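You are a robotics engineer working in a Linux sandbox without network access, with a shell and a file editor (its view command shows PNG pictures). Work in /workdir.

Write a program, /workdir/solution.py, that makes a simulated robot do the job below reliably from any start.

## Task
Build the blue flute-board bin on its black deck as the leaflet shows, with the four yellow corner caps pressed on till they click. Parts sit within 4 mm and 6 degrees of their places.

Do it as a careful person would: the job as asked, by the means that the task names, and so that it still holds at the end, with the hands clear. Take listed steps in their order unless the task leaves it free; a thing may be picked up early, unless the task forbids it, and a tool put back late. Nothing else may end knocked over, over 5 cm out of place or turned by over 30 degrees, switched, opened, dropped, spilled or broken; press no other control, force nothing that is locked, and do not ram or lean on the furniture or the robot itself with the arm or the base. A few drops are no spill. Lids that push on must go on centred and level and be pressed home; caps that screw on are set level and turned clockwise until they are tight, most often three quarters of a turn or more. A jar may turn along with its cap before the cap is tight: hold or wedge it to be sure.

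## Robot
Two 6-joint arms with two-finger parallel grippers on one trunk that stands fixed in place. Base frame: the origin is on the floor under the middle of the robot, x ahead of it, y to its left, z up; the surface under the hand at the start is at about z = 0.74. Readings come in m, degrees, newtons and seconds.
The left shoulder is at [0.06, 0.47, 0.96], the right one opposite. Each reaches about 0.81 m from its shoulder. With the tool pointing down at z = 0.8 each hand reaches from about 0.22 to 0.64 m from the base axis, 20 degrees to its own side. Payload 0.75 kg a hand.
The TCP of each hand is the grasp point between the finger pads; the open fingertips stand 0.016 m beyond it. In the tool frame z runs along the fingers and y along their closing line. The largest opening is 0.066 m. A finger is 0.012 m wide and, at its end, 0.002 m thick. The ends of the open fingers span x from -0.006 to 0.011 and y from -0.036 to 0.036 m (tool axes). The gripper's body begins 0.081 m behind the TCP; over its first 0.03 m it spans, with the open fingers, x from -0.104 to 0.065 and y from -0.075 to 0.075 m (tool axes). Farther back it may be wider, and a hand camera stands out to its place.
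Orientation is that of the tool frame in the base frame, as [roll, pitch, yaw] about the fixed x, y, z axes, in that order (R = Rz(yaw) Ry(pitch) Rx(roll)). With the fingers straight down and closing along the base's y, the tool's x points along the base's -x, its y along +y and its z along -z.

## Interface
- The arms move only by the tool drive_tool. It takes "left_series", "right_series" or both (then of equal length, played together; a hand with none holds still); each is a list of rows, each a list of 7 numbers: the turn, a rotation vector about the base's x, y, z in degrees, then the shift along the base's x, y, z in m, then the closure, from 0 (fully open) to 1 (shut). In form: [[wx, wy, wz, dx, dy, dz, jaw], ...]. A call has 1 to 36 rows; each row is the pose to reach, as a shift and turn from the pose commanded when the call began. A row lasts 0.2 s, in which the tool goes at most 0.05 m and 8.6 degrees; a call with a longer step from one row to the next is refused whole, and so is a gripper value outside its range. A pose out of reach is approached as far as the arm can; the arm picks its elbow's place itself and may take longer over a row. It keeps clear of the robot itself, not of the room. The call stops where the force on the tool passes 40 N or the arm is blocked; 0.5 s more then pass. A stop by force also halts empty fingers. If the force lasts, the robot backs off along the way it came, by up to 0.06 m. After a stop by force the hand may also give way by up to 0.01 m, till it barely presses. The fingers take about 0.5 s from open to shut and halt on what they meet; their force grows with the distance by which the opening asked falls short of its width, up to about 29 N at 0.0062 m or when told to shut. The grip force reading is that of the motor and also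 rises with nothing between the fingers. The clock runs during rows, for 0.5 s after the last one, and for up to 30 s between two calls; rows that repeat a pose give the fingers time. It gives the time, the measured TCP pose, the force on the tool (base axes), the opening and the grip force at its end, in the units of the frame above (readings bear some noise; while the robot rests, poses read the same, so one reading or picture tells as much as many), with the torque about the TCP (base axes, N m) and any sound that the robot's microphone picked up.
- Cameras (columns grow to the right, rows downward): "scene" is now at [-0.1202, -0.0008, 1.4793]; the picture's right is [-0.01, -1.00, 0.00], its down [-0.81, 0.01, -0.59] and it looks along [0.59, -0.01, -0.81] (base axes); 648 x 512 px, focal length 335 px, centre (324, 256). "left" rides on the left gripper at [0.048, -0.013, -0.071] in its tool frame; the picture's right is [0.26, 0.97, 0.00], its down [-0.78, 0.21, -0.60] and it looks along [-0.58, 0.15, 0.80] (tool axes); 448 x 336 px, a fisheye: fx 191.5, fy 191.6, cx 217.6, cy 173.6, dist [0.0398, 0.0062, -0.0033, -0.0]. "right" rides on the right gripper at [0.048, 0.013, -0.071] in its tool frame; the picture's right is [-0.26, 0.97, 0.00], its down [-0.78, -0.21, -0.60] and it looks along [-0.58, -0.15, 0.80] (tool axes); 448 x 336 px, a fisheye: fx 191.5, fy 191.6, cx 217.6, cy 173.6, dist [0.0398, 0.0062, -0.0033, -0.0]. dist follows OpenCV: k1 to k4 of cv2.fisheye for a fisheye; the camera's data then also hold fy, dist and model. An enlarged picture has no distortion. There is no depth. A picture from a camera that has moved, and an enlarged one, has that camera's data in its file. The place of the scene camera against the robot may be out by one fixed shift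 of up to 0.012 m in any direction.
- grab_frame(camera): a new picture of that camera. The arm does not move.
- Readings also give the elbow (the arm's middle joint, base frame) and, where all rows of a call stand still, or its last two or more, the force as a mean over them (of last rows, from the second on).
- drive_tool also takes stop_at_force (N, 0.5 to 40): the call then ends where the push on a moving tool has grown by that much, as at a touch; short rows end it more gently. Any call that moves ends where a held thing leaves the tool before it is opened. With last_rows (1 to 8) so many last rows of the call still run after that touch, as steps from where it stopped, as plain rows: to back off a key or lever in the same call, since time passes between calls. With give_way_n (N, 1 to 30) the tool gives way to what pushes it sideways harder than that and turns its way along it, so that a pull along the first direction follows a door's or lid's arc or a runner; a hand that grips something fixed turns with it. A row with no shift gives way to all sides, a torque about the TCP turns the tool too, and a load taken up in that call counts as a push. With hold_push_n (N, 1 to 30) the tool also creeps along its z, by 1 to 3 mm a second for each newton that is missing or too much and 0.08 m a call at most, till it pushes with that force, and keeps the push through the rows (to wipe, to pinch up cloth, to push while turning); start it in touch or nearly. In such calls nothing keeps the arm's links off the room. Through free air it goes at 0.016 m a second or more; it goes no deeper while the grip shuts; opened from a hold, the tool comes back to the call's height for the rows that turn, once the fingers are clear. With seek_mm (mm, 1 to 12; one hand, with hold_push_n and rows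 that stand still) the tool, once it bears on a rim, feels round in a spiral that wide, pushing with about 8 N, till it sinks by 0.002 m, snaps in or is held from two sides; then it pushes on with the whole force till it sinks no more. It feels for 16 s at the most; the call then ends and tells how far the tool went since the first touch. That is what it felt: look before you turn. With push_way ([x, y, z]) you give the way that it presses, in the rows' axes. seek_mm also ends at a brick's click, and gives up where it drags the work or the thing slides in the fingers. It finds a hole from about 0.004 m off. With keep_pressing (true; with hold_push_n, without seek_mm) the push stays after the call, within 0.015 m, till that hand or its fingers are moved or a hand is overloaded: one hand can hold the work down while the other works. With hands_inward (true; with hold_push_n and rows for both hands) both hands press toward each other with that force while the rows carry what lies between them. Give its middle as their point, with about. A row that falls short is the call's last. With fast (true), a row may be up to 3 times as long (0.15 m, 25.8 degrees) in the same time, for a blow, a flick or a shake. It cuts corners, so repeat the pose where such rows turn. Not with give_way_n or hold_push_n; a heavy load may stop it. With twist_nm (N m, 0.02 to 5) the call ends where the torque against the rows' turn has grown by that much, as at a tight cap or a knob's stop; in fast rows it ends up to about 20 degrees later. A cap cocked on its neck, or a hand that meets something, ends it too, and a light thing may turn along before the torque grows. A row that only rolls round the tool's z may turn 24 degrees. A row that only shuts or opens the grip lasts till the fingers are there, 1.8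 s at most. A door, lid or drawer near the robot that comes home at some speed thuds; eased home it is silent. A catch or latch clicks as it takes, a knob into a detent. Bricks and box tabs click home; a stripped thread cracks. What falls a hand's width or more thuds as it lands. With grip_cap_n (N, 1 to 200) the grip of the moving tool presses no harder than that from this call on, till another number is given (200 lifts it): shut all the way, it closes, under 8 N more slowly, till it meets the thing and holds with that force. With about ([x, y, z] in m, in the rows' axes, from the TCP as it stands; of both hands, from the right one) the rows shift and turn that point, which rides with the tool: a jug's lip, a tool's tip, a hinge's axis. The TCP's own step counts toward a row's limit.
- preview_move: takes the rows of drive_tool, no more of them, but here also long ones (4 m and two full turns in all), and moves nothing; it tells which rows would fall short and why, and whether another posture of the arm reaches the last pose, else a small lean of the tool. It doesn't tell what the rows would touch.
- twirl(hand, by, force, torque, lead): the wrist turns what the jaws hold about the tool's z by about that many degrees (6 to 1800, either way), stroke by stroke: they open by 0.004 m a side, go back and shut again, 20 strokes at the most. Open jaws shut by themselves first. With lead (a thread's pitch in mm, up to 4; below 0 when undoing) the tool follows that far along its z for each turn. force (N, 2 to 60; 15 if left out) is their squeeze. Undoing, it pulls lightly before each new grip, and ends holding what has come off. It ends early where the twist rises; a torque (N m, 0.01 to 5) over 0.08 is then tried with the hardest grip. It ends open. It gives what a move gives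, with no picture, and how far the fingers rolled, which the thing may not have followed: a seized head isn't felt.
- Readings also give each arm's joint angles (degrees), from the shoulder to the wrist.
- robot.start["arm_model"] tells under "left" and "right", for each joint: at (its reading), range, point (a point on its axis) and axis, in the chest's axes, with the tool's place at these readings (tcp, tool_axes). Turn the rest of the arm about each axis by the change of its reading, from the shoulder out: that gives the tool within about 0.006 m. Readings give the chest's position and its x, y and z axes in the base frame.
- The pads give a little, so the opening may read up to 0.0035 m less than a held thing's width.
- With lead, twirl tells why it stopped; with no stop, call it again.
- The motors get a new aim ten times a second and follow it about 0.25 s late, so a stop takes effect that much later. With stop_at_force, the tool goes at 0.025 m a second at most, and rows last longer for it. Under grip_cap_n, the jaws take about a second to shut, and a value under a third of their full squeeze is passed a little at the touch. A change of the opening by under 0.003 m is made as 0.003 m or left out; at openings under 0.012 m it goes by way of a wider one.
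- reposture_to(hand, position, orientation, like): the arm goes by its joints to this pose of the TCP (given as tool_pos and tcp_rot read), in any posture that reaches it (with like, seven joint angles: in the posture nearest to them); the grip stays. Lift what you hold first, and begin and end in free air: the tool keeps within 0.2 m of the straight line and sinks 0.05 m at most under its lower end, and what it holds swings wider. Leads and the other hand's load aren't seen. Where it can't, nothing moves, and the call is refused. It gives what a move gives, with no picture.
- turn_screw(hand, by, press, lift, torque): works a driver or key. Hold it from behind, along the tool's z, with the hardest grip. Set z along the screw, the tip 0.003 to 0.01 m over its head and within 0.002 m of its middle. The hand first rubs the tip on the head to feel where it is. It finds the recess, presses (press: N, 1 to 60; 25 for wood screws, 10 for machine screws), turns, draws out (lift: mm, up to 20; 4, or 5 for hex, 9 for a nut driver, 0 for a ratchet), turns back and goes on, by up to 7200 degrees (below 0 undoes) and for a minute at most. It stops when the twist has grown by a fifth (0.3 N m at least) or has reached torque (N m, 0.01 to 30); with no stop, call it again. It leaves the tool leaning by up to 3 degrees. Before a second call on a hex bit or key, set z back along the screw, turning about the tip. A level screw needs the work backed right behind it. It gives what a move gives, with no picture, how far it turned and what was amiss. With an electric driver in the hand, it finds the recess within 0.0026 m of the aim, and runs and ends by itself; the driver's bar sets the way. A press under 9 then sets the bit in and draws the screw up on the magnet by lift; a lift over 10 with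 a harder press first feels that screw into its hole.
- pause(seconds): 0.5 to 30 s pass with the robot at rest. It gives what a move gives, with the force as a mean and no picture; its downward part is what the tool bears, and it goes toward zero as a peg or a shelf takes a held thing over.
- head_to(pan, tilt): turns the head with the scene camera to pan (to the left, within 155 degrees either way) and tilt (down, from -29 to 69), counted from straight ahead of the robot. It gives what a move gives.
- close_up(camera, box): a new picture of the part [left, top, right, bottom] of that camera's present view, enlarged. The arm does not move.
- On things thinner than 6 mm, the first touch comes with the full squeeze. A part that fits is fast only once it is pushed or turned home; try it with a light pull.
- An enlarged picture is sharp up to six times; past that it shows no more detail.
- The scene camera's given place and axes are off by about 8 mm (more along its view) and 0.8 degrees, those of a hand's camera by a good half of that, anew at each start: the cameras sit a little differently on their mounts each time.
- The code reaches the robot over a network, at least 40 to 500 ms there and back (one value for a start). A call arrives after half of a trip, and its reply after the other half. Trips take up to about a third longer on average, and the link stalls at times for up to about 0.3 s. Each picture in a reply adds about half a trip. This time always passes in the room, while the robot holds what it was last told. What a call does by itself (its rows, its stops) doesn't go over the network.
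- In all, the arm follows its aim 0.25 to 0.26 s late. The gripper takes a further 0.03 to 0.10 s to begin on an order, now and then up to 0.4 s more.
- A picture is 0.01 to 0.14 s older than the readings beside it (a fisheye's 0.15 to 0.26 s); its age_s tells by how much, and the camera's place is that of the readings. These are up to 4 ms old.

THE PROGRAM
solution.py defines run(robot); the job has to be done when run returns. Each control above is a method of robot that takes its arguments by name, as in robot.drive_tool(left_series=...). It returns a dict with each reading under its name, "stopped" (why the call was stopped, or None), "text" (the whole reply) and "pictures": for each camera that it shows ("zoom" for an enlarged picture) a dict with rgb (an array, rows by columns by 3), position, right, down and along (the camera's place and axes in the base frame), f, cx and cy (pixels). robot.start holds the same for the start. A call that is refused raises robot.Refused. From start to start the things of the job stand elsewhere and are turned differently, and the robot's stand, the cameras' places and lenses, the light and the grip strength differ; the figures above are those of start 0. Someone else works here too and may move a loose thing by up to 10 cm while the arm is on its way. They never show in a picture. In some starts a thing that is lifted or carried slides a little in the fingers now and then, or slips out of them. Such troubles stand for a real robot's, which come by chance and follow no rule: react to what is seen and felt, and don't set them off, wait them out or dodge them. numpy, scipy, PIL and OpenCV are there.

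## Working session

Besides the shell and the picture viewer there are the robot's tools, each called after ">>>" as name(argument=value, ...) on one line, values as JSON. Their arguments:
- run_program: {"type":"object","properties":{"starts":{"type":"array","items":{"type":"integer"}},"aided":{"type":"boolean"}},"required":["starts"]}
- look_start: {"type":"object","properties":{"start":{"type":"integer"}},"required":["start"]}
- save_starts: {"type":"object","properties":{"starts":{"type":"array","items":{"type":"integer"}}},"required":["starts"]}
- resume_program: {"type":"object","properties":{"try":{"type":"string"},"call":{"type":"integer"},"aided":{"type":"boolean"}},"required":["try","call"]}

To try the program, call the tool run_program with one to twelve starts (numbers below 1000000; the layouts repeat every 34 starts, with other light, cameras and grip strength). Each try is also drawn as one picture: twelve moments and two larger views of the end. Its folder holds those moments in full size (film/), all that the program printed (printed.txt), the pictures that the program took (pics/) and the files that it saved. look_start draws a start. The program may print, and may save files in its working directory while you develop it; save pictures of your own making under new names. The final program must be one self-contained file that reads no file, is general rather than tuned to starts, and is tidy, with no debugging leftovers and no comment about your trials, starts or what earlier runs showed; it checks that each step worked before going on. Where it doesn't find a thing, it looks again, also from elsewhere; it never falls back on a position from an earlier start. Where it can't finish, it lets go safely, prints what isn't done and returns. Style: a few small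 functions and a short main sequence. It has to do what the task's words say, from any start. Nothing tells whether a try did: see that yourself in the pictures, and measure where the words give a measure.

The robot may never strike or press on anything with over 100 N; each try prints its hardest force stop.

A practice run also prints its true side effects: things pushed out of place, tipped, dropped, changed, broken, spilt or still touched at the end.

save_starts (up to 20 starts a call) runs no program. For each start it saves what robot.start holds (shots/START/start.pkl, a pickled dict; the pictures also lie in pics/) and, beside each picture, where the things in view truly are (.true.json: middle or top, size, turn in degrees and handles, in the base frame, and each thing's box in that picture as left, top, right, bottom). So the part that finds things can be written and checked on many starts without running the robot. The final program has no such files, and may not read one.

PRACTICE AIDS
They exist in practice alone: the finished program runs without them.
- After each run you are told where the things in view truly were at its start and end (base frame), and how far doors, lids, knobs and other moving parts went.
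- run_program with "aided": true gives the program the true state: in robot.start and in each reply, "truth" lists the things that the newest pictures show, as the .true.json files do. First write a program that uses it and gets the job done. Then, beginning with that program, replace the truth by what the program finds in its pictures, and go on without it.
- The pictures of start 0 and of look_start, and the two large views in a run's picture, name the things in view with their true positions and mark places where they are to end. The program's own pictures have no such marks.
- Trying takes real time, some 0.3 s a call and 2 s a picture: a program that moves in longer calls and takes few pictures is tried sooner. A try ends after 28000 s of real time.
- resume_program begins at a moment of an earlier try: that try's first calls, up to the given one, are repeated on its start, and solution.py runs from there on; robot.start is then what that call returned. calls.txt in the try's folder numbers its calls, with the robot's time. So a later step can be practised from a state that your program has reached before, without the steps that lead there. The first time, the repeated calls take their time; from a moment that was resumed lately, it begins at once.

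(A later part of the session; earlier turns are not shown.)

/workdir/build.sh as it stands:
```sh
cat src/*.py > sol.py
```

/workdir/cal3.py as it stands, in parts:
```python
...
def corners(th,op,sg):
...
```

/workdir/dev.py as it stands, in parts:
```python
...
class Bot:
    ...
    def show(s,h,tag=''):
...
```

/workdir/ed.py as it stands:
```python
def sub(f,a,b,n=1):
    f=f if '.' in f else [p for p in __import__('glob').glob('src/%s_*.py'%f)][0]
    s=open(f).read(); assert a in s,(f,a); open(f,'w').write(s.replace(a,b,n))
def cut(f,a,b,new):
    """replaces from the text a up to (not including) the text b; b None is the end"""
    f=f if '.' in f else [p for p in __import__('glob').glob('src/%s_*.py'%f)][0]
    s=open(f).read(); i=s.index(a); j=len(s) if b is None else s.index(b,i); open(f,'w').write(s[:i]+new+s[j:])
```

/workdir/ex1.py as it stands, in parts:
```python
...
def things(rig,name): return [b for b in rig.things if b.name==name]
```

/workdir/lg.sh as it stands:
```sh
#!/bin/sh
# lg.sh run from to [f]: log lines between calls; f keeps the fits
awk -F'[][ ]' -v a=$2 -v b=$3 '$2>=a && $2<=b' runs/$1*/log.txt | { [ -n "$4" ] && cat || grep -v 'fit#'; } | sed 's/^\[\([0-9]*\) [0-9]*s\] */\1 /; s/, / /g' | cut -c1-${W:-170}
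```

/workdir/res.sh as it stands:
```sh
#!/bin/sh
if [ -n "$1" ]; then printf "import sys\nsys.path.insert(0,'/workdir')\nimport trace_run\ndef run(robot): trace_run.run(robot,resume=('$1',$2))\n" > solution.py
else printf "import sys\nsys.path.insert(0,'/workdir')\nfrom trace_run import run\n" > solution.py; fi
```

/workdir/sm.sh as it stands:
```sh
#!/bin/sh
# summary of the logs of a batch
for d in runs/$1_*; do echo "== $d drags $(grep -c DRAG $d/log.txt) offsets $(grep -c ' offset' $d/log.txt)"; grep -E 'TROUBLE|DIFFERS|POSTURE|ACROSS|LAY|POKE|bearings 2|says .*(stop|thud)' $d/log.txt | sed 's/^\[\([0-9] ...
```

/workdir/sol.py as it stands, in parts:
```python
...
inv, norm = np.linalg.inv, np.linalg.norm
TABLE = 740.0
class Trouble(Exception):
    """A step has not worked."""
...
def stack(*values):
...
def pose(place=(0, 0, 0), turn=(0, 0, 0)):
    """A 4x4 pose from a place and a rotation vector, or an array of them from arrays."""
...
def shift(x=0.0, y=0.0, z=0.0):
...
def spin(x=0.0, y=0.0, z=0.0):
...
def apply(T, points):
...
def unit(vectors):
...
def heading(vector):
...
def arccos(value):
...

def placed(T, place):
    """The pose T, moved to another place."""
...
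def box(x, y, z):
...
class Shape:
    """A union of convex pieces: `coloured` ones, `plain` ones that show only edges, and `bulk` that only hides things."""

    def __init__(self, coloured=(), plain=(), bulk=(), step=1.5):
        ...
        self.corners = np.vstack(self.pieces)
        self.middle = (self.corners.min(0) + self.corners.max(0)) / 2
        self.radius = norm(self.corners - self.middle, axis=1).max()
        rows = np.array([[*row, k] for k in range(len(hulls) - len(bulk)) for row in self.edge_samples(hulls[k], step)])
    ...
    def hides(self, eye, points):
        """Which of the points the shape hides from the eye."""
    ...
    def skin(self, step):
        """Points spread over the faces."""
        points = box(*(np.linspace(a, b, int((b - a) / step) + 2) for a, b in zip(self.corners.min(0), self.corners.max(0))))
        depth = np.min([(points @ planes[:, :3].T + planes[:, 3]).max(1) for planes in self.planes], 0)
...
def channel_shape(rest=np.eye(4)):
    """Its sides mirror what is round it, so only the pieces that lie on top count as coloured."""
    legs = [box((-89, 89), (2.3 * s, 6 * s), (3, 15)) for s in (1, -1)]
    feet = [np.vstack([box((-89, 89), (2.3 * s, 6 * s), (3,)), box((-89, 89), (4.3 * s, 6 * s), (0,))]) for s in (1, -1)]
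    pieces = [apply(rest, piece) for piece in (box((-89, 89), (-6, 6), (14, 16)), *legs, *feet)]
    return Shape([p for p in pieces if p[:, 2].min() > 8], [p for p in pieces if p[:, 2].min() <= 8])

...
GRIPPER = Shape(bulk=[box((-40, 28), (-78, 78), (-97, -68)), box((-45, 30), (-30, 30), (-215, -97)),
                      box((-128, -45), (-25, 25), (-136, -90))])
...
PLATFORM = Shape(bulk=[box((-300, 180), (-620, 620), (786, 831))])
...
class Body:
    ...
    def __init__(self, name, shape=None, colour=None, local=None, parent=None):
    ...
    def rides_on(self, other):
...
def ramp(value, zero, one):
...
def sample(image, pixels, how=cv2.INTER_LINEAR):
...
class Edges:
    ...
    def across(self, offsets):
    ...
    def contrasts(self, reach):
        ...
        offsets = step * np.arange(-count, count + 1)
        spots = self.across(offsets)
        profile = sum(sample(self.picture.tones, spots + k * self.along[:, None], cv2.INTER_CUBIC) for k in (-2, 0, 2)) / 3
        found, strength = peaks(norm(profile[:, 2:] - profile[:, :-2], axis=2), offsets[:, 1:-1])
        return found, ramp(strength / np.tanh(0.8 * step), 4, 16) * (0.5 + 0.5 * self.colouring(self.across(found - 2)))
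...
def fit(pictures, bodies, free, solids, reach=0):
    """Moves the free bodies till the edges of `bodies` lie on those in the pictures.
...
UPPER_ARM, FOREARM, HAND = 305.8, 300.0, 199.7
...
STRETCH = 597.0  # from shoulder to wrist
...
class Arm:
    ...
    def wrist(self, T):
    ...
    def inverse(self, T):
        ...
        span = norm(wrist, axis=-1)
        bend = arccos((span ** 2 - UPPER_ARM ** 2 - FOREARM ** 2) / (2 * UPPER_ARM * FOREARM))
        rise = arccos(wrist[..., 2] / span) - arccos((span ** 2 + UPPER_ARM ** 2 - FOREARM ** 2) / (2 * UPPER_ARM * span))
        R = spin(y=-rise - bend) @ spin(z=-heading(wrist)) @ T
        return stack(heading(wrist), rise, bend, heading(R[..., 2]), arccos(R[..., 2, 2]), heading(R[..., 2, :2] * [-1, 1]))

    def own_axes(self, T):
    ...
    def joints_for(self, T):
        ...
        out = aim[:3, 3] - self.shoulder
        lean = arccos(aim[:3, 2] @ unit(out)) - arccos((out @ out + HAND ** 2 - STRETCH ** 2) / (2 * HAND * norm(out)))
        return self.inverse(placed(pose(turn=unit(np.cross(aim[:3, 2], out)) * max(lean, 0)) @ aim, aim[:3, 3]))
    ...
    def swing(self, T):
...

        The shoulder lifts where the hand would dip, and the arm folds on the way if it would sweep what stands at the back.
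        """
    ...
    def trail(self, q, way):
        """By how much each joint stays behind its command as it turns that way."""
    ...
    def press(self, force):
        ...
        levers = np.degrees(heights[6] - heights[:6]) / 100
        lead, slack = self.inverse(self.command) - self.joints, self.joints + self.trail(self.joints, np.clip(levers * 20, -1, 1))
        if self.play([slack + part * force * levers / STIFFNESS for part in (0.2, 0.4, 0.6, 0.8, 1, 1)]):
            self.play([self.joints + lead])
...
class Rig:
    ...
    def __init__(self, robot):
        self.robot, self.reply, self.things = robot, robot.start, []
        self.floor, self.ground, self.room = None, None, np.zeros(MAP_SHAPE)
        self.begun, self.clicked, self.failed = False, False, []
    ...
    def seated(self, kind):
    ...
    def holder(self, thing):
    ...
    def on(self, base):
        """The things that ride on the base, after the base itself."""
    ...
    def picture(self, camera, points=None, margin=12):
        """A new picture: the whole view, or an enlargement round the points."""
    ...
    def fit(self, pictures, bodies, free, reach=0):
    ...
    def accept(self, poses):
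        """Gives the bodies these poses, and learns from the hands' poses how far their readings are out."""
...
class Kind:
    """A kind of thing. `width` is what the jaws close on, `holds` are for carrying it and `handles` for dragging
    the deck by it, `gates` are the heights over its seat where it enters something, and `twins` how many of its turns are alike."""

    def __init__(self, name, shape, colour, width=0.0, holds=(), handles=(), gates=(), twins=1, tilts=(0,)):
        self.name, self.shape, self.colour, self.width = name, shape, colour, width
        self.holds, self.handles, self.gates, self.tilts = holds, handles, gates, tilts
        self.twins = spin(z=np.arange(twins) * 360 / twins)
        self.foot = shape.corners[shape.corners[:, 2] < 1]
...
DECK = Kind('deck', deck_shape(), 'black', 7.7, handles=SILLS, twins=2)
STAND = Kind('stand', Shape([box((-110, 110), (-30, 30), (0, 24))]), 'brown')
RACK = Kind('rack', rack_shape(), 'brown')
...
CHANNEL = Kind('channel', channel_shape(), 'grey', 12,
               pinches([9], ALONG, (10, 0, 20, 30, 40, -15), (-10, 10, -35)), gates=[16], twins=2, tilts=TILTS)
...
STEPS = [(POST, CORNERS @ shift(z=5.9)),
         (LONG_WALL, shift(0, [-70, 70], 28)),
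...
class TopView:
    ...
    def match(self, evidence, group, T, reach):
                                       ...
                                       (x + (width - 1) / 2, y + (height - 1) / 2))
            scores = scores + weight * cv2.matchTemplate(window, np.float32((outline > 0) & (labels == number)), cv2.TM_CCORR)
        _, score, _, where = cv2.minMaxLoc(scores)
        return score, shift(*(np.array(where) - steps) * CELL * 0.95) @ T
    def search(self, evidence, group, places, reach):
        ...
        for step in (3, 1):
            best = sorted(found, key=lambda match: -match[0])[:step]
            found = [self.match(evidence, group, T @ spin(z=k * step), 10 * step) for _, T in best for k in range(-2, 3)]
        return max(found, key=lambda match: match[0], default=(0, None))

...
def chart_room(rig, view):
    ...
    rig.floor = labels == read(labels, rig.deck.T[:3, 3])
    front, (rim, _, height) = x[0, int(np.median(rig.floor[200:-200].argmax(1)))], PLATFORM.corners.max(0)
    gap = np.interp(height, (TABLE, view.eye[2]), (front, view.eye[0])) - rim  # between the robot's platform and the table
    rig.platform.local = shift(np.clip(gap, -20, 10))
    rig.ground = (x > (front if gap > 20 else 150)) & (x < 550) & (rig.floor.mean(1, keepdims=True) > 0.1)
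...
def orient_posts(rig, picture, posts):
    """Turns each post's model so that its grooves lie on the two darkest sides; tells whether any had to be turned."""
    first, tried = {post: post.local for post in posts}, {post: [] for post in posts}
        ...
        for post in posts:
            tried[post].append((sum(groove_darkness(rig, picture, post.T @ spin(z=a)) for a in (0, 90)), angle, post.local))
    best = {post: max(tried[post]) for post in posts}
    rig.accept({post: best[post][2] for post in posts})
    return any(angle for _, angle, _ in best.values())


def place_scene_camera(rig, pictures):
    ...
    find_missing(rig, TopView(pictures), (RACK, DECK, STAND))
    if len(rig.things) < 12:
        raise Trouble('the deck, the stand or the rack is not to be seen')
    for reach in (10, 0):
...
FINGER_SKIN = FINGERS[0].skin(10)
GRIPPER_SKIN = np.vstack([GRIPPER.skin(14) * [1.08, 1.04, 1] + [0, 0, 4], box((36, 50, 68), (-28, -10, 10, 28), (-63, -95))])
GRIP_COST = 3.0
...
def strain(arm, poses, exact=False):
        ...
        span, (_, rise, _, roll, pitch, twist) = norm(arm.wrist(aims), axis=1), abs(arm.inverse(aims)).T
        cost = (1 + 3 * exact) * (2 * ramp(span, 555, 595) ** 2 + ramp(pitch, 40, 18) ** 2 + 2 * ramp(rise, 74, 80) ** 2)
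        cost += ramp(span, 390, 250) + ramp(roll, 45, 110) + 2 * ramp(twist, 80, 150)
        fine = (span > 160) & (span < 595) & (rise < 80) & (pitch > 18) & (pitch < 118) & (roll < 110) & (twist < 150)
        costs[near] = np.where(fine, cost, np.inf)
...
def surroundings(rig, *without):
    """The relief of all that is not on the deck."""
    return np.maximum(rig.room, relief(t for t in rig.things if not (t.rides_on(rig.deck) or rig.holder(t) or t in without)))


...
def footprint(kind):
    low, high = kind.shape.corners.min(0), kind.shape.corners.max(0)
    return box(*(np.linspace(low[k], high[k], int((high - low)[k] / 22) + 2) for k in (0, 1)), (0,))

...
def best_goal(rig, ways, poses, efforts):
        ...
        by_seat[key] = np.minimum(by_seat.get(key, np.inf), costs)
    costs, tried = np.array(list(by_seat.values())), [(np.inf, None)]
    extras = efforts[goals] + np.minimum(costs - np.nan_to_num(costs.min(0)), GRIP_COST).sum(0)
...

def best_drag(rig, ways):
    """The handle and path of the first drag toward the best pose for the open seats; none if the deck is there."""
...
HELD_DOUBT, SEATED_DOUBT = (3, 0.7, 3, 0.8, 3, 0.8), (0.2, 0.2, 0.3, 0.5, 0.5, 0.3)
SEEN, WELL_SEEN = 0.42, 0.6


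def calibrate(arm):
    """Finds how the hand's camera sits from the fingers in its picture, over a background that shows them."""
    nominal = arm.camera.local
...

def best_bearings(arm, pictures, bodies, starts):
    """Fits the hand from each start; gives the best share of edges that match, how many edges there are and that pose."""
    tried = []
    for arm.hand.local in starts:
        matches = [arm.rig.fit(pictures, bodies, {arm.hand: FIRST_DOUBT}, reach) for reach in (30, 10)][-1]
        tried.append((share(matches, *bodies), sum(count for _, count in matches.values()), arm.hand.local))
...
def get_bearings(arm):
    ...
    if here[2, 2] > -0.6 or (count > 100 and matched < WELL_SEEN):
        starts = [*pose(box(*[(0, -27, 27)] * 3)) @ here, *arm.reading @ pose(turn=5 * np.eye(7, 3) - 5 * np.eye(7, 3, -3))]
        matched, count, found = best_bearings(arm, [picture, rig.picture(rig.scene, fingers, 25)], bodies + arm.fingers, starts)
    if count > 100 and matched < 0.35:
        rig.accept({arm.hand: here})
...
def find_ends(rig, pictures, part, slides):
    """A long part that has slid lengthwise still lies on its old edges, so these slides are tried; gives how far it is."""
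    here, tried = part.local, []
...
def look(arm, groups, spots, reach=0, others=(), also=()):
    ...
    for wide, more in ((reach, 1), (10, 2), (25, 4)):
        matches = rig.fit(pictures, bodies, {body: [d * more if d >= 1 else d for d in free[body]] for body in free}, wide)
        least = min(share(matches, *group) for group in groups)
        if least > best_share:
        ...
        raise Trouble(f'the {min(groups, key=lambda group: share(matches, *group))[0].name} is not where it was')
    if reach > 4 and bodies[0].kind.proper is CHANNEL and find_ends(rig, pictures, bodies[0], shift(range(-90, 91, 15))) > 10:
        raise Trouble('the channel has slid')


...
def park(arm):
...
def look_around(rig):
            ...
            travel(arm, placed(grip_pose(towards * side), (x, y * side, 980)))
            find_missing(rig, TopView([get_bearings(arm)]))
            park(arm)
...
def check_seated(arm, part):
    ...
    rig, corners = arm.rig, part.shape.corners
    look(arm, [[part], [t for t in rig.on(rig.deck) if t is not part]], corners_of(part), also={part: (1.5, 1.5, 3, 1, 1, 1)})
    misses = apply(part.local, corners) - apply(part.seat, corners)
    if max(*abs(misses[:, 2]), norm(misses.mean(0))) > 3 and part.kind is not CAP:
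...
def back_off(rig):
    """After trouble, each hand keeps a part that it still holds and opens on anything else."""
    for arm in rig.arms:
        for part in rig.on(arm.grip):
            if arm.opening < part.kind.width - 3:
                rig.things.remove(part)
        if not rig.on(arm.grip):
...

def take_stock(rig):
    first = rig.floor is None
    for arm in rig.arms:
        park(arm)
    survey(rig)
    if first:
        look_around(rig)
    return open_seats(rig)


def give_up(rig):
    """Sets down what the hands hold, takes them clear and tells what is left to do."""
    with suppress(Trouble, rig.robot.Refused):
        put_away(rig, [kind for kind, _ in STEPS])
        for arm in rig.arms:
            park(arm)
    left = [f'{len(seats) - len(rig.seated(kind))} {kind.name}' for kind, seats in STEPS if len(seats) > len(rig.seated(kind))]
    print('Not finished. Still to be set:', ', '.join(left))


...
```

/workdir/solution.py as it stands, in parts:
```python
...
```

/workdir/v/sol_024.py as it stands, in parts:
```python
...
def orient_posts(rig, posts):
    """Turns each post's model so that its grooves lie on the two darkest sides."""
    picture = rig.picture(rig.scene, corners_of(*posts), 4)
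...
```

```bash
cd /workdir && python - <<'E'
from ed import *
sub('a','''    """A union of convex pieces: `coloured` ones, `plain` ones that show only edges, and `bulk` that only hides things."""''',
        '''    """A union of convex pieces: `coloured` ones, `plain` ones that show only edges, and `bulk` that just hides."""''')
sub('a','''        self.middle = (self.corners.min(0) + self.corners.max(0)) / 2
''','''        self.low, self.high = self.corners.min(0), self.corners.max(0)
        self.middle = (self.low + self.high) / 2
''')
sub('a',"for a, b in zip(self.corners.min(0), self.corners.max(0))))","for a, b in zip(self.low, self.high)))")
sub('a','''    legs = [box((-89, 89), (2.3 * s, 6 * s), (3, 15)) for s in (1, -1)]
    feet = [np.vstack([box((-89, 89), (2.3 * s, 6 * s), (3,)), box((-89, 89), (4.3 * s, 6 * s), (0,))]) for s in (1, -1)]
    pieces = [apply(rest, piece) for piece in (box((-89, 89), (-6, 6), (14, 16)), *legs, *feet)]
''','''    ends = -89, 89
    legs = [box(ends, (2.3 * s, 6 * s), (3, 15)) for s in (1, -1)]
    feet = [np.vstack([box(ends, (2.3 * s, 6 * s), (3,)), box(ends, (4.3 * s, 6 * s), (0,))]) for s in (1, -1)]
    pieces = [apply(rest, piece) for piece in (box(ends, (-6, 6), (14, 16)), *legs, *feet)]
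''')
sub('b','''        spots = self.across(offsets)
        profile = sum(sample(self.picture.tones, spots + k * self.along[:, None], cv2.INTER_CUBIC) for k in (-2, 0, 2)) / 3
''','''        lines = [self.across(offsets) + k * self.along[:, None] for k in (-2, 0, 2)]
        profile = sum(sample(self.picture.tones, line, cv2.INTER_CUBIC) for line in lines) / 3
''')
sub('c','''        bend = arccos((span ** 2 - UPPER_ARM ** 2 - FOREARM ** 2) / (2 * UPPER_ARM * FOREARM))
        rise = arccos(wrist[..., 2] / span) - arccos((span ** 2 + UPPER_ARM ** 2 - FOREARM ** 2) / (2 * UPPER_ARM * span))
        R = spin(y=-rise - bend) @ spin(z=-heading(wrist)) @ T
        return stack(heading(wrist), rise, bend, heading(R[..., 2]), arccos(R[..., 2, 2]), heading(R[..., 2, :2] * [-1, 1]))
''','''        bend = 180 - corner_angle(UPPER_ARM, FOREARM, span)
        rise = arccos(wrist[..., 2] / span) - corner_angle(UPPER_ARM, span, FOREARM)
        R = spin(y=-rise - bend) @ spin(z=-heading(wrist)) @ T
        roll, pitch, twist = heading(R[..., 2]), arccos(R[..., 2, 2]), heading(R[..., 2, :2] * [-1, 1])
        return stack(heading(wrist), rise, bend, roll, pitch, twist)
''')
sub('c',"arccos(aim[:3, 2] @ unit(out)) - arccos((out @ out + HAND ** 2 - STRETCH ** 2) / (2 * HAND * norm(out)))","arccos(aim[:3, 2] @ unit(out)) - corner_angle(HAND, norm(out), STRETCH)")
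sub('a','''def placed(T, place):''','''def corner_angle(a, b, opposite):
    """The angle between two sides of a triangle."""
    return arccos((a ** 2 + b ** 2 - opposite ** 2) / (2 * a * b))


def placed(T, place):''')
sub('c',"        The shoulder lifts where the hand would dip, and the arm folds on the way if it would sweep what stands at the back.","        The shoulder lifts where the hand would dip, and the arm folds if it would sweep what stands at the back.")
sub('c','''        lead, slack = self.inverse(self.command) - self.joints, self.joints + self.trail(self.joints, np.clip(levers * 20, -1, 1))
''','''        lead = self.inverse(self.command) - self.joints
        slack = self.joints + self.trail(self.joints, np.clip(levers * 20, -1, 1))
''')
cut('d','    """A kind of thing. `width`','    def __init__(self, name, shape, colour, width','''    """A kind of thing.

    `width` is what the jaws close on, `holds` are for carrying it and `handles` for dragging the deck by it. `gates`
    are the heights over its seat where it enters something, and `twins` tells how many of its turns are alike.
    """

''')
sub('f','''            scores = scores + weight * cv2.matchTemplate(window, np.float32((outline > 0) & (labels == number)), cv2.TM_CCORR)
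''','''            template = np.float32((outline > 0) & (labels == number))
            scores = scores + weight * cv2.matchTemplate(window, template, cv2.TM_CCORR)
''')
sub('f','''            best = sorted(found, key=lambda match: -match[0])[:step]
            found = [self.match(evidence, group, T @ spin(z=k * step), 10 * step) for _, T in best for k in range(-2, 3)]
''','''            best = [T for _, T in sorted(found, key=lambda match: -match[0])[:step]]
            found = [self.match(evidence, group, T @ spin(z=k * step), 10 * step) for T in best for k in range(-2, 3)]
''')
sub('f','''    front, (rim, _, height) = x[0, int(np.median(rig.floor[200:-200].argmax(1)))], PLATFORM.corners.max(0)
    gap = np.interp(height, (TABLE, view.eye[2]), (front, view.eye[0])) - rim  # between the robot's platform and the table
''','''    front, (rim, _, height) = x[0, int(np.median(rig.floor[200:-200].argmax(1)))], PLATFORM.high
    gap = np.interp(height, (TABLE, view.eye[2]), (front, view.eye[0])) - rim  # seen between platform and table
''')
sub('f','''            tried[post].append((sum(groove_darkness(rig, picture, post.T @ spin(z=a)) for a in (0, 90)), angle, post.local))
    best = {post: max(tried[post]) for post in posts}
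    rig.accept({post: best[post][2] for post in posts})
    return any(angle for _, angle, _ in best.values())
''','''            darkness = sum(groove_darkness(rig, picture, T) for T in post.T @ spin(z=[0, 90]))
            tried[post].append((darkness, angle, post.local))
    rig.accept({post: max(tried[post])[2] for post in posts})
''')
sub('f',"so that its grooves lie on the two darkest sides; tells whether any had to be turned.","so that its grooves lie on the two darkest sides.")
sub('g',"GRIPPER_SKIN = np.vstack([GRIPPER.skin(14) * [1.08, 1.04, 1] + [0, 0, 4], box((36, 50, 68), (-28, -10, 10, 28), (-63, -95))])",
"CAMERA_SKIN = box((36, 50, 68), (-28, -10, 10, 28), (-63, -95))\nGRIPPER_SKIN = np.vstack([GRIPPER.skin(14) * [1.08, 1.04, 1] + [0, 0, 4], CAMERA_SKIN])")
sub('g','''        cost = (1 + 3 * exact) * (2 * ramp(span, 555, 595) ** 2 + ramp(pitch, 40, 18) ** 2 + 2 * ramp(rise, 74, 80) ** 2)
        cost += ramp(span, 390, 250) + ramp(roll, 45, 110) + 2 * ramp(twist, 80, 150)
''','''        stretch = 2 * ramp(span, 555, 595) ** 2 + ramp(pitch, 40, 18) ** 2 + 2 * ramp(rise, 74, 80) ** 2
        cost = (1 + 3 * exact) * stretch + ramp(span, 390, 250) + ramp(roll, 45, 110) + 2 * ramp(twist, 80, 150)
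''')
sub('g','''    return np.maximum(rig.room, relief(t for t in rig.things if not (t.rides_on(rig.deck) or rig.holder(t) or t in without)))
''','''    things = [t for t in rig.things if not (t.rides_on(rig.deck) or rig.holder(t) or t in without)]
    return np.maximum(rig.room, relief(things))
''')
sub('g','''    low, high = kind.shape.corners.min(0), kind.shape.corners.max(0)
''','''    low, high = kind.shape.low, kind.shape.high
''')
cut('g',"    costs, tried = np.array(list(by_seat.values())), [(np.inf, None)]","def best_drag",'''    costs, best, lowest = np.array(list(by_seat.values())), None, np.inf
    extras = efforts[goals] + np.minimum(costs - np.nan_to_num(costs.min(0)), GRIP_COST).sum(0)
    for least, extra, goal in sorted(zip(extras + costs.min(0), extras, goals))[:400]:
        total = extra + best_way(rig, ways, poses[goal], 10 * (goal > 0))[1] if least < lowest else np.inf
        if total < lowest:
            best, lowest = goal, total
    if best is None:
        raise Trouble('the deck cannot be brought within reach')
    return best


''')
sub('h','''    """Fits the hand from each start; gives the best share of edges that match, how many edges there are and that pose."""''','''    """Fits the hand from each guess; gives the best share of edges that match, their number and that pose."""''')
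sub('h',"def best_bearings(arm, pictures, bodies, starts):","def best_bearings(arm, pictures, bodies, guesses):")
sub('h',"    for arm.hand.local in starts:\n","    for guess in guesses:\n        arm.hand.local = guess\n")
sub('h','''        starts = [*pose(box(*[(0, -27, 27)] * 3)) @ here, *arm.reading @ pose(turn=5 * np.eye(7, 3) - 5 * np.eye(7, 3, -3))]
        matched, count, found = best_bearings(arm, [picture, rig.picture(rig.scene, fingers, 25)], bodies + arm.fingers, starts)
''','''        pictures, guesses = [picture, rig.picture(rig.scene, fingers, 25)], [*ASIDE @ here, *arm.reading @ ASKEW]
        matched, count, found = best_bearings(arm, pictures, bodies + arm.fingers, guesses)
''')
sub('h',"SEEN, WELL_SEEN = 0.42, 0.6\n","SEEN, WELL_SEEN = 0.42, 0.6\nASIDE, ASKEW = pose(box(*[(0, -27, 27)] * 3)), pose(turn=np.vstack([5 * np.eye(3), -5 * np.eye(3), np.zeros(3)]))\n")
sub('h','''    """A long part that has slid lengthwise still lies on its old edges, so these slides are tried; gives how far it is."""''','''    """A long part that has slid lengthwise still lies on its old edges, so slides are tried; tells how far it has."""''')
sub('h','''        matches = rig.fit(pictures, bodies, {body: [d * more if d >= 1 else d for d in free[body]] for body in free}, wide)
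''','''        widened = {body: [doubt * more if doubt >= 1 else doubt for doubt in free[body]] for body in free}
        matches = rig.fit(pictures, bodies, widened, wide)
''')
sub('h','''    if reach > 4 and bodies[0].kind.proper is CHANNEL and find_ends(rig, pictures, bodies[0], shift(range(-90, 91, 15))) > 10:
        raise Trouble('the channel has slid')
''','''    if reach > 4 and bodies[0].kind.proper is CHANNEL:
        if find_ends(rig, pictures, bodies[0], shift(range(-90, 91, 15))) > 10:
            raise Trouble('the channel has slid')
''')
sub('h','''    look(arm, [[part], [t for t in rig.on(rig.deck) if t is not part]], corners_of(part), also={part: (1.5, 1.5, 3, 1, 1, 1)})
''','''    others = [thing for thing in rig.on(rig.deck) if thing is not part]
    look(arm, [[part], others], corners_of(part), also={part: (1.5, 1.5, 3, 1, 1, 1)})
''')
sub('i','''    left = [f'{len(seats) - len(rig.seated(kind))} {kind.name}' for kind, seats in STEPS if len(seats) > len(rig.seated(kind))]
    print('Not finished. Still to be set:', ', '.join(left))
''','''    left = {kind.name: len(seats) - len(rig.seated(kind)) for kind, seats in STEPS}
    print('Not finished. Still to be set:', ', '.join(f'{count} x {name}' for name, count in left.items() if count))
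''')
# looking elsewhere for the large things too
sub('f','''    if len(rig.things) < 12:
''','''    if {RACK, DECK, STAND} & set(missing(rig)):
''')
sub('c',"self.floor, self.ground, self.room = None, None, np.zeros(MAP_SHAPE)","self.floor, self.ground, self.room = None, np.zeros(MAP_SHAPE, bool), np.zeros(MAP_SHAPE)")
sub('h',"find_missing(rig, TopView([get_bearings(arm)]))","find_missing(rig, TopView([get_bearings(arm) if rig.things else rig.picture(arm.camera)]))")
cut('i','def take_stock(rig):','def give_up','''def take_stock(rig):
    """Takes the hands out of the way and surveys the table; the first time, they seek what that does not show."""
    first = rig.floor is None
    for arm in rig.arms:
        park(arm)
    try:
        survey(rig)
    finally:
        if first:
            look_around(rig)
    return open_seats(rig)


''')
sub('i','''    for arm in rig.arms:
        calibrate(arm)
''','''    for arm in rig.arms:
        with suppress(Trouble, robot.Refused):
            calibrate(arm)
''')
sub('h','''    """Finds how the hand's camera sits from the fingers in its picture, over a background that shows them."""''','''    """Refines the given place of the hand's camera by the fingers in its picture, over a ground that shows them."""''')
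E
sh build.sh; awk 'length>120' sol.py; grep -n "orient_posts\|corners.max\|corners.min" sol.py; python - <<'E'
import ast,re
src=open('/workdir/sol.py').read(); t=ast.parse(src)
names=[n.name for n in ast.walk(t) if isinstance(n,(ast.FunctionDef,ast.ClassDef))]+[x.id for n in t.body if isinstance(n,ast.Assign) for x in ast.walk(n) if isinstance(x,ast.Name) and isinstance(x.ctx,ast.Store)]
print([n for n in names if len(re.findall(r'\b%s\b'%n,src))<2])
print(sorted([(n.end_lineno-n.lineno+1,n.name) for n in ast.walk(t) if isinstance(n,ast.FunctionDef)])[-8:])
print(re.findall(r'\n\n\n\n.*',src))
E
```

```text
101:        self.low, self.high = self.corners.min(0), self.corners.max(0)
948:def orient_posts(rig, picture, posts):
985:        orient_posts(rig, rig.picture(rig.scene, corners_of(*posts), 4), posts)
[]
[(19, 'drag_graph'), (19, 'run'), (19, 'take'), (20, 'advance'), (22, 'grip'), (25, 'fit'), (26, 'way_across'), (27, 'look')]
['\n\n\n\n# ---------------------------------------------------------------- fitting shapes to pictures', '\n\n\n\n# ---------------------------------------------------------------- the parts']
```

```bash
cd /workdir && cat > build.sh <<'E'
cat src/*.py | python -c "import sys,re; sys.stdout.write(re.sub(r'\n{4,}','\n\n\n',sys.stdin.read()))" > sol.py
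E
sh build.sh; wc -l sol.py; (python t5.py 6 18 | cut -c1-200 &) ; python t3.py 0 3 9 | cut -c1-220; sleep 3; ./res.sh; ls v/STOP
```

```text
1641 sol.py
6 13s ['cap'] platform -1 margins [0.07 0.07 0.07 0.06] ra0.69 de0.85 st0.82 ca0.84 ca0.80 ca0.80 ca0.22 ch0.80 ch0.68 ca0.22 ca0.76
      DIFFERS ['channel(285,-16,-2) e[5.0, 0.0, 0.0] a-0 tilt0']
      false ['ca0.00', 'ch0.16']
18 18s ['cap'] platform 10 margins [0.07 0.07 0.07 0.07] ra0.67 de0.86 st0.72 ca0.84 ca0.81 ca0.84 ca0.37 ch0.80 ch0.74 ca0.37 ca0.24 ca0.24 ca0.68
      false ['ca0.00', 'ch0.16']
0 25s n=20 Rpo10 [Rpo] Rpo30 Rpo30 [Lde] Rpo45 Llo10 Llo10 Lsh10 Lsh10 Ldi10 Rch20 [Lsh] Rch10 Rca10 Rca10 [Rsh] Lca30 [Rsh] Rca10
3 23s n=20 Rpo10 Rpo30 [Lpo] Rpo10 Rpo10 Llo10 [Llo] Llo10 Lsh10 [Lsh] Lsh10 Ldi10 Rch20 [Lsh] Rch10 Rca10 Rca20 Rca30 [Lsh] Lca10
9 32s n=21 Rpo10 Rpo30 [Rpo] Rpo20 [Lde] Rpo30 [Lpo] Llo10 Llo10 Lsh10 [Llo] Lsh10 Ldi10 [Llo] Rch20 [Lsh] Rch20 Rca10 Rca30 Lca40 Rca48ls: cannot access 'v/STOP': No such file or directory
```

>>> run_program(starts=[68,69,70,71,72,86], aided=true)

```text
start 68: the program ran to its end; ended at 1250 s after 1113 calls; force stops 0; side effects: none; picture: runs/053_start68/film.png
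truly, at the start (base frame, m): bin deck middle [0.355, 0.103, 0.754], turned -59.0 degrees; grooved corner post middle [0.603, -0.093, 0.806], turned -101.0 degrees; grooved corner post middle [0.593, -0.147, 0.806], turned -11.0 degrees; grooved corner post middle [0.583, -0.201, 0.806], turned -101.0 degrees; grooved corner post middle [0.573, -0.255, 0.806], turned -11.0 degrees; long bin wall middle [0.559, 0.383, 0.791], turned -104.0 degrees; edge channel middle [0.494, -0.187, 0.748], turned -90.0 degrees; long bin wall middle [0.608, 0.371, 0.791], turned -104.0 degrees; edge channel middle [0.367, -0.362, 0.748], turned 153.0 degrees; short bin wall middle [0.414, 0.421, 0.793], turned -104.0 degrees; short bin wall middle [0.463, 0.408, 0.793], turned -104.0 degrees; short bin wall middle [0.511, 0.396, 0.793], turned -104.0 degrees; corner cap middle [0.568, 0.051, 0.748], turned -56.0 degrees; corner cap middle [0.309, -0.13, 0.748], turned 13.0 degrees; corner cap middle [0.365, -0.272, 0.748], turned -27.0 degrees; corner cap middle [0.23, -0.082, 0.748], turned 13.0 degrees
truly, at the end (base frame, m): bin deck middle [0.402, 0.17, 0.754], turned 42.0 degrees; grooved corner post middle [0.429, 0.289, 0.806], turned -138.0 degrees; grooved corner post middle [0.281, 0.154, 0.806], turned -48.0 degrees; grooved corner post middle [0.376, 0.051, 0.806], turned 42.0 degrees; grooved corner post middle [0.524, 0.186, 0.806], turned 133.0 degrees; long bin wall middle [0.45, 0.118, 0.811], turned 43.0 degrees; edge channel middle [0.355, 0.222, 0.85], turned -138.0 degrees; long bin wall middle [0.356, 0.222, 0.811], turned 42.0 degrees; edge channel middle [0.45, 0.118, 0.85], turned -137.0 degrees; short bin wall middle [0.402, 0.171, 0.791], turned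 132.0 degrees; short bin wall middle [0.328, 0.103, 0.813], turned 133.0 degrees; short bin wall middle [0.476, 0.238, 0.813], turned 132.0 degrees; corner cap middle [0.524, 0.186, 0.866], turned -1.0 degrees; corner cap middle [0.376, 0.051, 0.866], turned -7.0 degrees; corner cap middle [0.281, 0.154, 0.866], turned -45.0 degrees; corner cap middle [0.429, 0.289, 0.866], turned 129.0 degrees
The bin is built.

start 69: the program ran to its end; ended at 1350 s after 1089 calls; force stops 0; side effects: none; picture: runs/053_start69/film.png
truly, at the start (base frame, m): bin deck middle [0.426, 0.118, 0.754], turned -37.0 degrees; grooved corner post middle [0.437, -0.184, 0.806], turned -107.0 degrees; grooved corner post middle [0.421, -0.236, 0.806], turned -17.0 degrees; grooved corner post middle [0.406, -0.289, 0.806], turned -107.0 degrees; grooved corner post middle [0.39, -0.342, 0.806], turned -17.0 degrees; long bin wall middle [0.389, 0.394, 0.791], turned -71.0 degrees; edge channel middle [0.301, -0.326, 0.748], turned 86.0 degrees; long bin wall middle [0.436, 0.411, 0.791], turned -71.0 degrees; edge channel middle [0.437, -0.442, 0.748], turned -162.0 degrees; short bin wall middle [0.248, 0.344, 0.793], turned -71.0 degrees; short bin wall middle [0.295, 0.361, 0.793], turned -71.0 degrees; short bin wall middle [0.342, 0.377, 0.793], turned -71.0 degrees; corner cap middle [0.245, 0.177, 0.748], turned -55.0 degrees; corner cap middle [0.209, -0.139, 0.748], turned -96.0 degrees; corner cap middle [0.313, -0.164, 0.748], turned 68.0 degrees; corner cap middle [0.53, -0.125, 0.748], turned -136.0 degrees
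truly, at the end (base frame, m): bin deck middle [0.375, 0.063, 0.754], turned -4.0 degrees; grooved corner post middle [0.28, 0.14, 0.806], turned -94.0 degrees; grooved corner post middle [0.47, -0.014, 0.806], turned 86.0 degrees; grooved corner post middle [0.48, 0.126, 0.806], turned 176.0 degrees; grooved corner post middle [0.27, 0.0, 0.806], turned -4.0 degrees; long bin wall middle [0.369, -0.007, 0.811], turned 176.0 degrees; edge channel middle [0.369, -0.008, 0.85], turned -4.0 degrees; long bin wall middle [0.379, 0.133, 0.811], turned 176.0 degrees; edge channel middle [0.379, 0.133, 0.85], turned 176.0 degrees; short bin wall middle [0.375, 0.064, 0.791], turned -94.0 degrees; short bin wall middle [0.275, 0.07, 0.813], turned -94.0 degrees; short bin wall middle [0.475, 0.056, 0.813], turned -94.0 degrees; corner cap middle [0.48, 0.126, 0.866], turned -62.0 degrees; corner cap middle [0.47, -0.014, 0.866], turned 134.0 degrees; corner cap middle [0.28, 0.14, 0.866], turned -33.0 degrees; corner cap middle [0.27, 0.0, 0.866], turned 157.0 degrees
Trouble: the channel stands off its seat
The bin is built.

start 70: the program ran to its end; ended at 1319 s after 1086 calls; force stops 0; side effects: none; picture: runs/053_start70/film.png
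truly, at the start (base frame, m): bin deck middle [0.449, 0.019, 0.754], turned 85.0 degrees; grooved corner post middle [0.48, -0.224, 0.806], turned -119.0 degrees; grooved corner post middle [0.454, -0.272, 0.806], turned -29.0 degrees; grooved corner post middle [0.427, -0.32, 0.806], turned -119.0 degrees; grooved corner post middle [0.4, -0.368, 0.806], turned -29.0 degrees; long bin wall middle [0.485, 0.31, 0.791], turned -58.0 degrees; edge channel middle [0.621, -0.188, 0.748], turned -91.0 degrees; long bin wall middle [0.527, 0.337, 0.791], turned -58.0 degrees; edge channel middle [0.241, -0.347, 0.748], turned 97.0 degrees; short bin wall middle [0.358, 0.23, 0.793], turned -58.0 degrees; short bin wall middle [0.401, 0.256, 0.793], turned -58.0 degrees; short bin wall middle [0.443, 0.283, 0.793], turned -58.0 degrees; corner cap middle [0.548, -0.147, 0.748], turned -173.0 degrees; corner cap middle [0.225, -0.071, 0.748], turned -163.0 degrees; corner cap middle [0.289, -0.131, 0.748], turned 161.0 degrees; corner cap middle [0.37, -0.141, 0.748], turned -24.0 degrees
truly, at the end (base frame, m): bin deck middle [0.452, -0.001, 0.754], turned -63.0 degrees; grooved corner post middle [0.469, 0.12, 0.806], turned -152.0 degrees; grooved corner post middle [0.344, 0.056, 0.806], turned -63.0 degrees; grooved corner post middle [0.561, -0.058, 0.806], turned 117.0 degrees; grooved corner post middle [0.436, -0.122, 0.806], turned 27.0 degrees; long bin wall middle [0.39, -0.033, 0.811], turned 117.0 degrees; edge channel middle [0.515, 0.031, 0.85], turned -63.0 degrees; long bin wall middle [0.514, 0.032, 0.811], turned 117.0 degrees; edge channel middle [0.39, -0.034, 0.85], turned 117.0 degrees; short bin wall middle [0.452, -0.002, 0.791], turned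 27.0 degrees; short bin wall middle [0.406, 0.088, 0.813], turned 27.0 degrees; short bin wall middle [0.498, -0.09, 0.813], turned 27.0 degrees; corner cap middle [0.344, 0.056, 0.866], turned -169.0 degrees; corner cap middle [0.469, 0.12, 0.866], turned -49.0 degrees; corner cap middle [0.436, -0.122, 0.866], turned 158.0 degrees; corner cap middle [0.561, -0.058, 0.866], turned 14.0 degrees
The bin is built.

start 71: the program ran to its end; ended at 1227 s after 1065 calls; force stops 0; side effects: none; picture: runs/053_start71/film.png
truly, at the start (base frame, m): bin deck middle [0.461, 0.038, 0.754], turned -4.0 degrees; grooved corner post middle [0.59, -0.194, 0.806], turned -89.0 degrees; grooved corner post middle [0.591, -0.249, 0.806], turned 1.0 degrees; grooved corner post middle [0.593, -0.304, 0.806], turned -89.0 degrees; grooved corner post middle [0.594, -0.359, 0.806], turned 1.0 degrees; long bin wall middle [0.479, 0.308, 0.791], turned -100.0 degrees; edge channel middle [0.491, -0.316, 0.748], turned 84.0 degrees; long bin wall middle [0.528, 0.299, 0.791], turned -100.0 degrees; edge channel middle [0.555, -0.488, 0.748], turned -29.0 degrees; short bin wall middle [0.331, 0.334, 0.793], turned -100.0 degrees; short bin wall middle [0.381, 0.325, 0.793], turned -100.0 degrees; short bin wall middle [0.43, 0.317, 0.793], turned -100.0 degrees; corner cap middle [0.255, 0.087, 0.748], turned -88.0 degrees; corner cap middle [0.262, -0.043, 0.748], turned 177.0 degrees; corner cap middle [0.383, -0.186, 0.748], turned 84.0 degrees; corner cap middle [0.512, -0.101, 0.748], turned -179.0 degrees
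truly, at the end (base frame, m): bin deck middle [0.43, 0.049, 0.754], turned -93.0 degrees; grooved corner post middle [0.354, -0.047, 0.806], turned -3.0 degrees; grooved corner post middle [0.494, -0.054, 0.806], turned 87.0 degrees; grooved corner post middle [0.505, 0.145, 0.806], turned 177.0 degrees; grooved corner post middle [0.365, 0.153, 0.806], turned -93.0 degrees; long bin wall middle [0.5, 0.045, 0.811], turned -93.0 degrees; edge channel middle [0.36, 0.053, 0.85], turned 87.0 degrees; long bin wall middle [0.36, 0.054, 0.811], turned -93.0 degrees; edge channel middle [0.499, 0.045, 0.85], turned 87.0 degrees; short bin wall middle [0.429, 0.049, 0.791], turned -3.0 degrees; short bin wall middle [0.424, -0.05, 0.813], turned -3.0 degrees; short bin wall middle [0.435, 0.149, 0.813], turned -3.0 degrees; corner cap middle [0.505, 0.145, 0.866], turned 9.0 degrees; corner cap middle [0.365, 0.153, 0.866], turned 75.0 degrees; corner cap middle [0.494, -0.054, 0.866], turned 130.0 degrees; corner cap middle [0.354, -0.047, 0.866], turned -134.0 degrees
The bin is built.

start 72: the program ran to its end; ended at 1448 s after 1084 calls; force stops 0; side effects: none; picture: runs/053_start72/film.png
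truly, at the start (base frame, m): bin deck middle [0.321, 0.116, 0.754], turned 80.0 degrees; grooved corner post middle [0.526, -0.053, 0.806], turned -88.0 degrees; grooved corner post middle [0.528, -0.108, 0.806], turned 2.0 degrees; grooved corner post middle [0.53, -0.163, 0.806], turned -88.0 degrees; grooved corner post middle [0.532, -0.218, 0.806], turned 2.0 degrees; long bin wall middle [0.392, 0.412, 0.791], turned -71.0 degrees; edge channel middle [0.335, -0.353, 0.748], turned -37.0 degrees; long bin wall middle [0.44, 0.428, 0.791], turned -71.0 degrees; edge channel middle [0.303, -0.14, 0.748], turned 150.0 degrees; short bin wall middle [0.25, 0.364, 0.793], turned -71.0 degrees; short bin wall middle [0.297, 0.38, 0.793], turned -71.0 degrees; short bin wall middle [0.345, 0.396, 0.793], turned -71.0 degrees; corner cap middle [0.466, -0.321, 0.748], turned -75.0 degrees; corner cap middle [0.615, 0.22, 0.748], turned 131.0 degrees; corner cap middle [0.638, -0.304, 0.748], turned 97.0 degrees; corner cap middle [0.457, -0.222, 0.748], turned 62.0 degrees
truly, at the end (base frame, m): bin deck middle [0.358, 0.039, 0.754], turned -109.0 degrees; grooved corner post middle [0.391, -0.079, 0.806], turned 71.0 degrees; grooved corner post middle [0.325, 0.156, 0.806], turned -109.0 degrees; grooved corner post middle [0.259, -0.033, 0.806], turned -19.0 degrees; grooved corner post middle [0.458, 0.11, 0.806], turned 161.0 degrees; long bin wall middle [0.425, 0.015, 0.811], turned 71.0 degrees; edge channel middle [0.292, 0.061, 0.85], turned 71.0 degrees; long bin wall middle [0.292, 0.061, 0.811], turned 71.0 degrees; edge channel middle [0.424, 0.015, 0.85], turned -109.0 degrees; short bin wall middle [0.357, 0.039, 0.791], turned -19.0 degrees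; short bin wall middle [0.391, 0.133, 0.813], turned -19.0 degrees; short bin wall middle [0.325, -0.056, 0.813], turned -19.0 degrees; corner cap middle [0.259, -0.033, 0.866], turned -76.0 degrees; corner cap middle [0.458, 0.11, 0.866], turned 152.0 degrees; corner cap middle [0.325, 0.156, 0.866], turned 99.0 degrees; corner cap middle [0.391, -0.079, 0.866], turned 180.0 degrees
Trouble: the left arm has stopped: stopped in row 7 (left hand): the held thing left the tool; the commanded pose is now the measured one
The bin is built.

start 86: the program ran to its end; ended at 1603 s after 1183 calls; force stops 0; side effects: none; picture: runs/053_start86/film.png
truly, at the start (base frame, m): bin deck middle [0.523, 0.089, 0.754], turned -22.0 degrees; grooved corner post middle [0.557, -0.078, 0.806], turned -88.0 degrees; grooved corner post middle [0.558, -0.133, 0.806], turned 2.0 degrees; grooved corner post middle [0.56, -0.188, 0.806], turned -88.0 degrees; grooved corner post middle [0.562, -0.243, 0.806], turned 2.0 degrees; long bin wall middle [0.516, 0.368, 0.791], turned -74.0 degrees; edge channel middle [0.351, -0.25, 0.748], turned 66.0 degrees; long bin wall middle [0.565, 0.382, 0.791], turned -74.0 degrees; edge channel middle [0.435, -0.33, 0.748], turned 85.0 degrees; short bin wall middle [0.372, 0.327, 0.793], turned -74.0 degrees; short bin wall middle [0.42, 0.341, 0.793], turned -74.0 degrees; short bin wall middle [0.468, 0.355, 0.793], turned -74.0 degrees; corner cap middle [0.471, -0.11, 0.748], turned 105.0 degrees; corner cap middle [0.478, -0.164, 0.748], turned -9.0 degrees; corner cap middle [0.658, -0.166, 0.748], turned -176.0 degrees; corner cap middle [0.54, -0.343, 0.748], turned 88.0 degrees
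truly, at the end (base frame, m): bin deck middle [0.409, 0.073, 0.754], turned 2.0 degrees; grooved corner post middle [0.306, 0.139, 0.806], turned -88.0 degrees; grooved corner post middle [0.506, 0.147, 0.806], turned -178.0 degrees; grooved corner post middle [0.311, -0.001, 0.806], turned 2.0 degrees; grooved corner post middle [0.512, 0.007, 0.806], turned 92.0 degrees; long bin wall middle [0.405, 0.143, 0.811], turned 2.0 degrees; edge channel middle [0.406, 0.143, 0.85], turned 2.0 degrees; long bin wall middle [0.411, 0.003, 0.811], turned 2.0 degrees; edge channel middle [0.41, 0.003, 0.85], turned 2.0 degrees; short bin wall middle [0.409, 0.074, 0.791], turned -88.0 degrees; short bin wall middle [0.509, 0.077, 0.813], turned -88.0 degrees; short bin wall middle [0.309, 0.07, 0.813], turned -88.0 degrees; corner cap middle [0.512, 0.007, 0.866], turned 166.0 degrees; corner cap middle [0.306, 0.139, 0.866], turned -118.0 degrees; corner cap middle [0.506, 0.147, 0.866], turned -180.0 degrees; corner cap middle [0.311, -0.001, 0.866], turned 79.0 degrees
Trouble: the channel is not where it was
The bin is built.
```

```bash
cd /workdir; ./sm.sh 053; n=$(grep -m1 TROUBLE runs/053_start69/log.txt | sed 's/^\[\([0-9]*\).*/\1/'); ./lg.sh 053_start69 $((n-45)) $((n+70)) | cut -c1-150; n=$(grep -m1 TROUBLE runs/053_start72/log.txt | sed 's/^\[\([0-9]*\).*/\1/'); ./lg.sh 053_start72 $((n-40)) $((n+50))| cut -c1-150
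```

```text
== runs/053_start68 drags 6 offsets 76
== runs/053_start69 drags 4 offsets 76
14 DIFFERS ['cap(209,-139,-96) e[104.0 -26.0 -0.0] a0 tilt0']
687 TROUBLE the channel stands off its seat
== runs/053_start70 drags 4 offsets 81
== runs/053_start71 drags 3 offsets 82
== runs/053_start72 drags 3 offsets 75
316 bearings 2 0.85 737
681 says ['stopped in row 7 (left hand): the held thing left the tool; the commanded pose is now the measured one']
681 TROUBLE the left arm has stopped: stopped in row 7 (left hand): the held thing left the tool; the commanded pose is now the measured one
691 POSTURE channel (314,-127,-28) 12 True
== runs/053_start86 drags 6 offsets 78
616 bearings 2 0.62 420
673 bearings 2 0.65 971
767 TROUBLE the channel is not where it was
776 POSTURE channel (477,-352,-94) 12 True
845 bearings 2 0.74 1073
661 INSERT channel (0,-70,0) joints [54 58 45 0 67 -8]
668 offset [7.4 0.0 58.5 0.2 -1.2 0.7] grip [-0.1 -0.0 -0.1] lean [-0.1 -0.3] Fz 0.4
673 offset [0.3 -0.2 19.1 0.2 0.2 -0.2] grip [-0.1 0.4 -0.1] lean [-0.1 -0.3] Fz 5.0
677 offset [-0.1 -0.0 6.6 0.1 -0.1 0.2] grip [-0.1 0.1 -0.1] lean [-0.1 -0.4] Fz 3.2
679 press 10 sank 7.4 F [-4.6 -7.3 6.0] opening 11.4
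682 offset [-2.0 0.4 -0.4 0.2 -0.0 0.2] grip [-0.1 -0.1 -1.1] lean [-1.5 -0.3] Fz 2.5
687 seated [-3.1 0.0 -0.2 -0.2 0.1 0.1]
687 TROUBLE the channel stands off its seat
691 SURVEY
694 TAKE right channel (409,25,55) lean 20 head 55 tilt 0 cost 0.7
718 INSERT channel (0,-70,0) joints [54 54 53 -1 52 -6]
725 offset [0.2 0.8 51.8 0.5 0.1 0.2] grip [0.2 -0.1 -0.1] lean [-0.2 -0.3] Fz -3.4
730 offset [-0.6 -0.5 17.7 0.1 0.0 -0.3] grip [0.3 0.1 0.0] lean [-0.1 -0.4] Fz 4.2
735 offset [-0.0 0.3 21.1 0.1 0.1 0.1] grip [0.7 -0.2 -0.0] lean [-0.1 -0.3] Fz 4.5
739 offset [0.5 0.0 6.6 0.1 0.2 0.1] grip [0.3 0.2 0.1] lean [0.0 -0.3] Fz 3.6
741 press 10 sank 7.5 F [5.2 6.1 10.7] opening 11.4
744 offset [-1.5 -0.3 -0.6 0.0 -0.0 0.2] grip [0.3 -0.1 -1.1] lean [-0.7 -0.3] Fz 6.4
749 seated [-1.8 -0.4 -0.1 -0.1 0.2 0.1]
752 SURVEY
755 DRAG left short wall (412,148,-36) lean 10 head -36 tilt 0 cost 0.0 (353,67,54) -> (336,14,81) 5
643 offset [-0.1 0.0 13.3 0.1 0.1 0.0] grip [0.8 3.7 0.1] lean [0.0 0.0] Fz 4.3
646 press 10 sank 4.1 F [3.8 -2.2 12.2] opening 2.9
649 offset [-1.2 -0.3 0.6 0.1 0.2 -0.1] grip [0.5 3.1 0.1] lean [0.0 0.0] Fz 9.7
654 seated [-1.2 -0.4 0.7 -0.3 0.2 0.1]
657 SURVEY
660 TAKE left channel (317,-127,-29) lean 30 head -29 tilt 0 cost 1.6
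681 says ['stopped in row 7 (left hand): the held thing left the tool; the commanded pose is now the measured one']
681 TROUBLE the left arm has stopped: stopped in row 7 (left hand): the held thing left the tool; the commanded pose is now the measured one
687 SURVEY
691 POSTURE channel (314,-127,-28) 12 True
691 TAKE right channel (314,-127,-28) lean 20 head -28 tilt 0 cost 1.7
714 INSERT channel (0,70,180) joints [63 58 45 -18 65 59]
721 offset [-4.4 -0.8 52.6 -0.0 -0.2 -0.4] grip [-0.7 0.1 -0.1] lean [0.1 -0.0] Fz -3.4
726 offset [1.2 -0.4 18.9 -0.3 0.2 -0.1] grip [-0.5 0.6 0.3] lean [0.1 -0.1] Fz 3.4
731 offset [-0.3 0.9 20.5 -0.1 0.2 0.0] grip [-0.4 0.5 0.3] lean [0.1 -0.1] Fz 4.5
```

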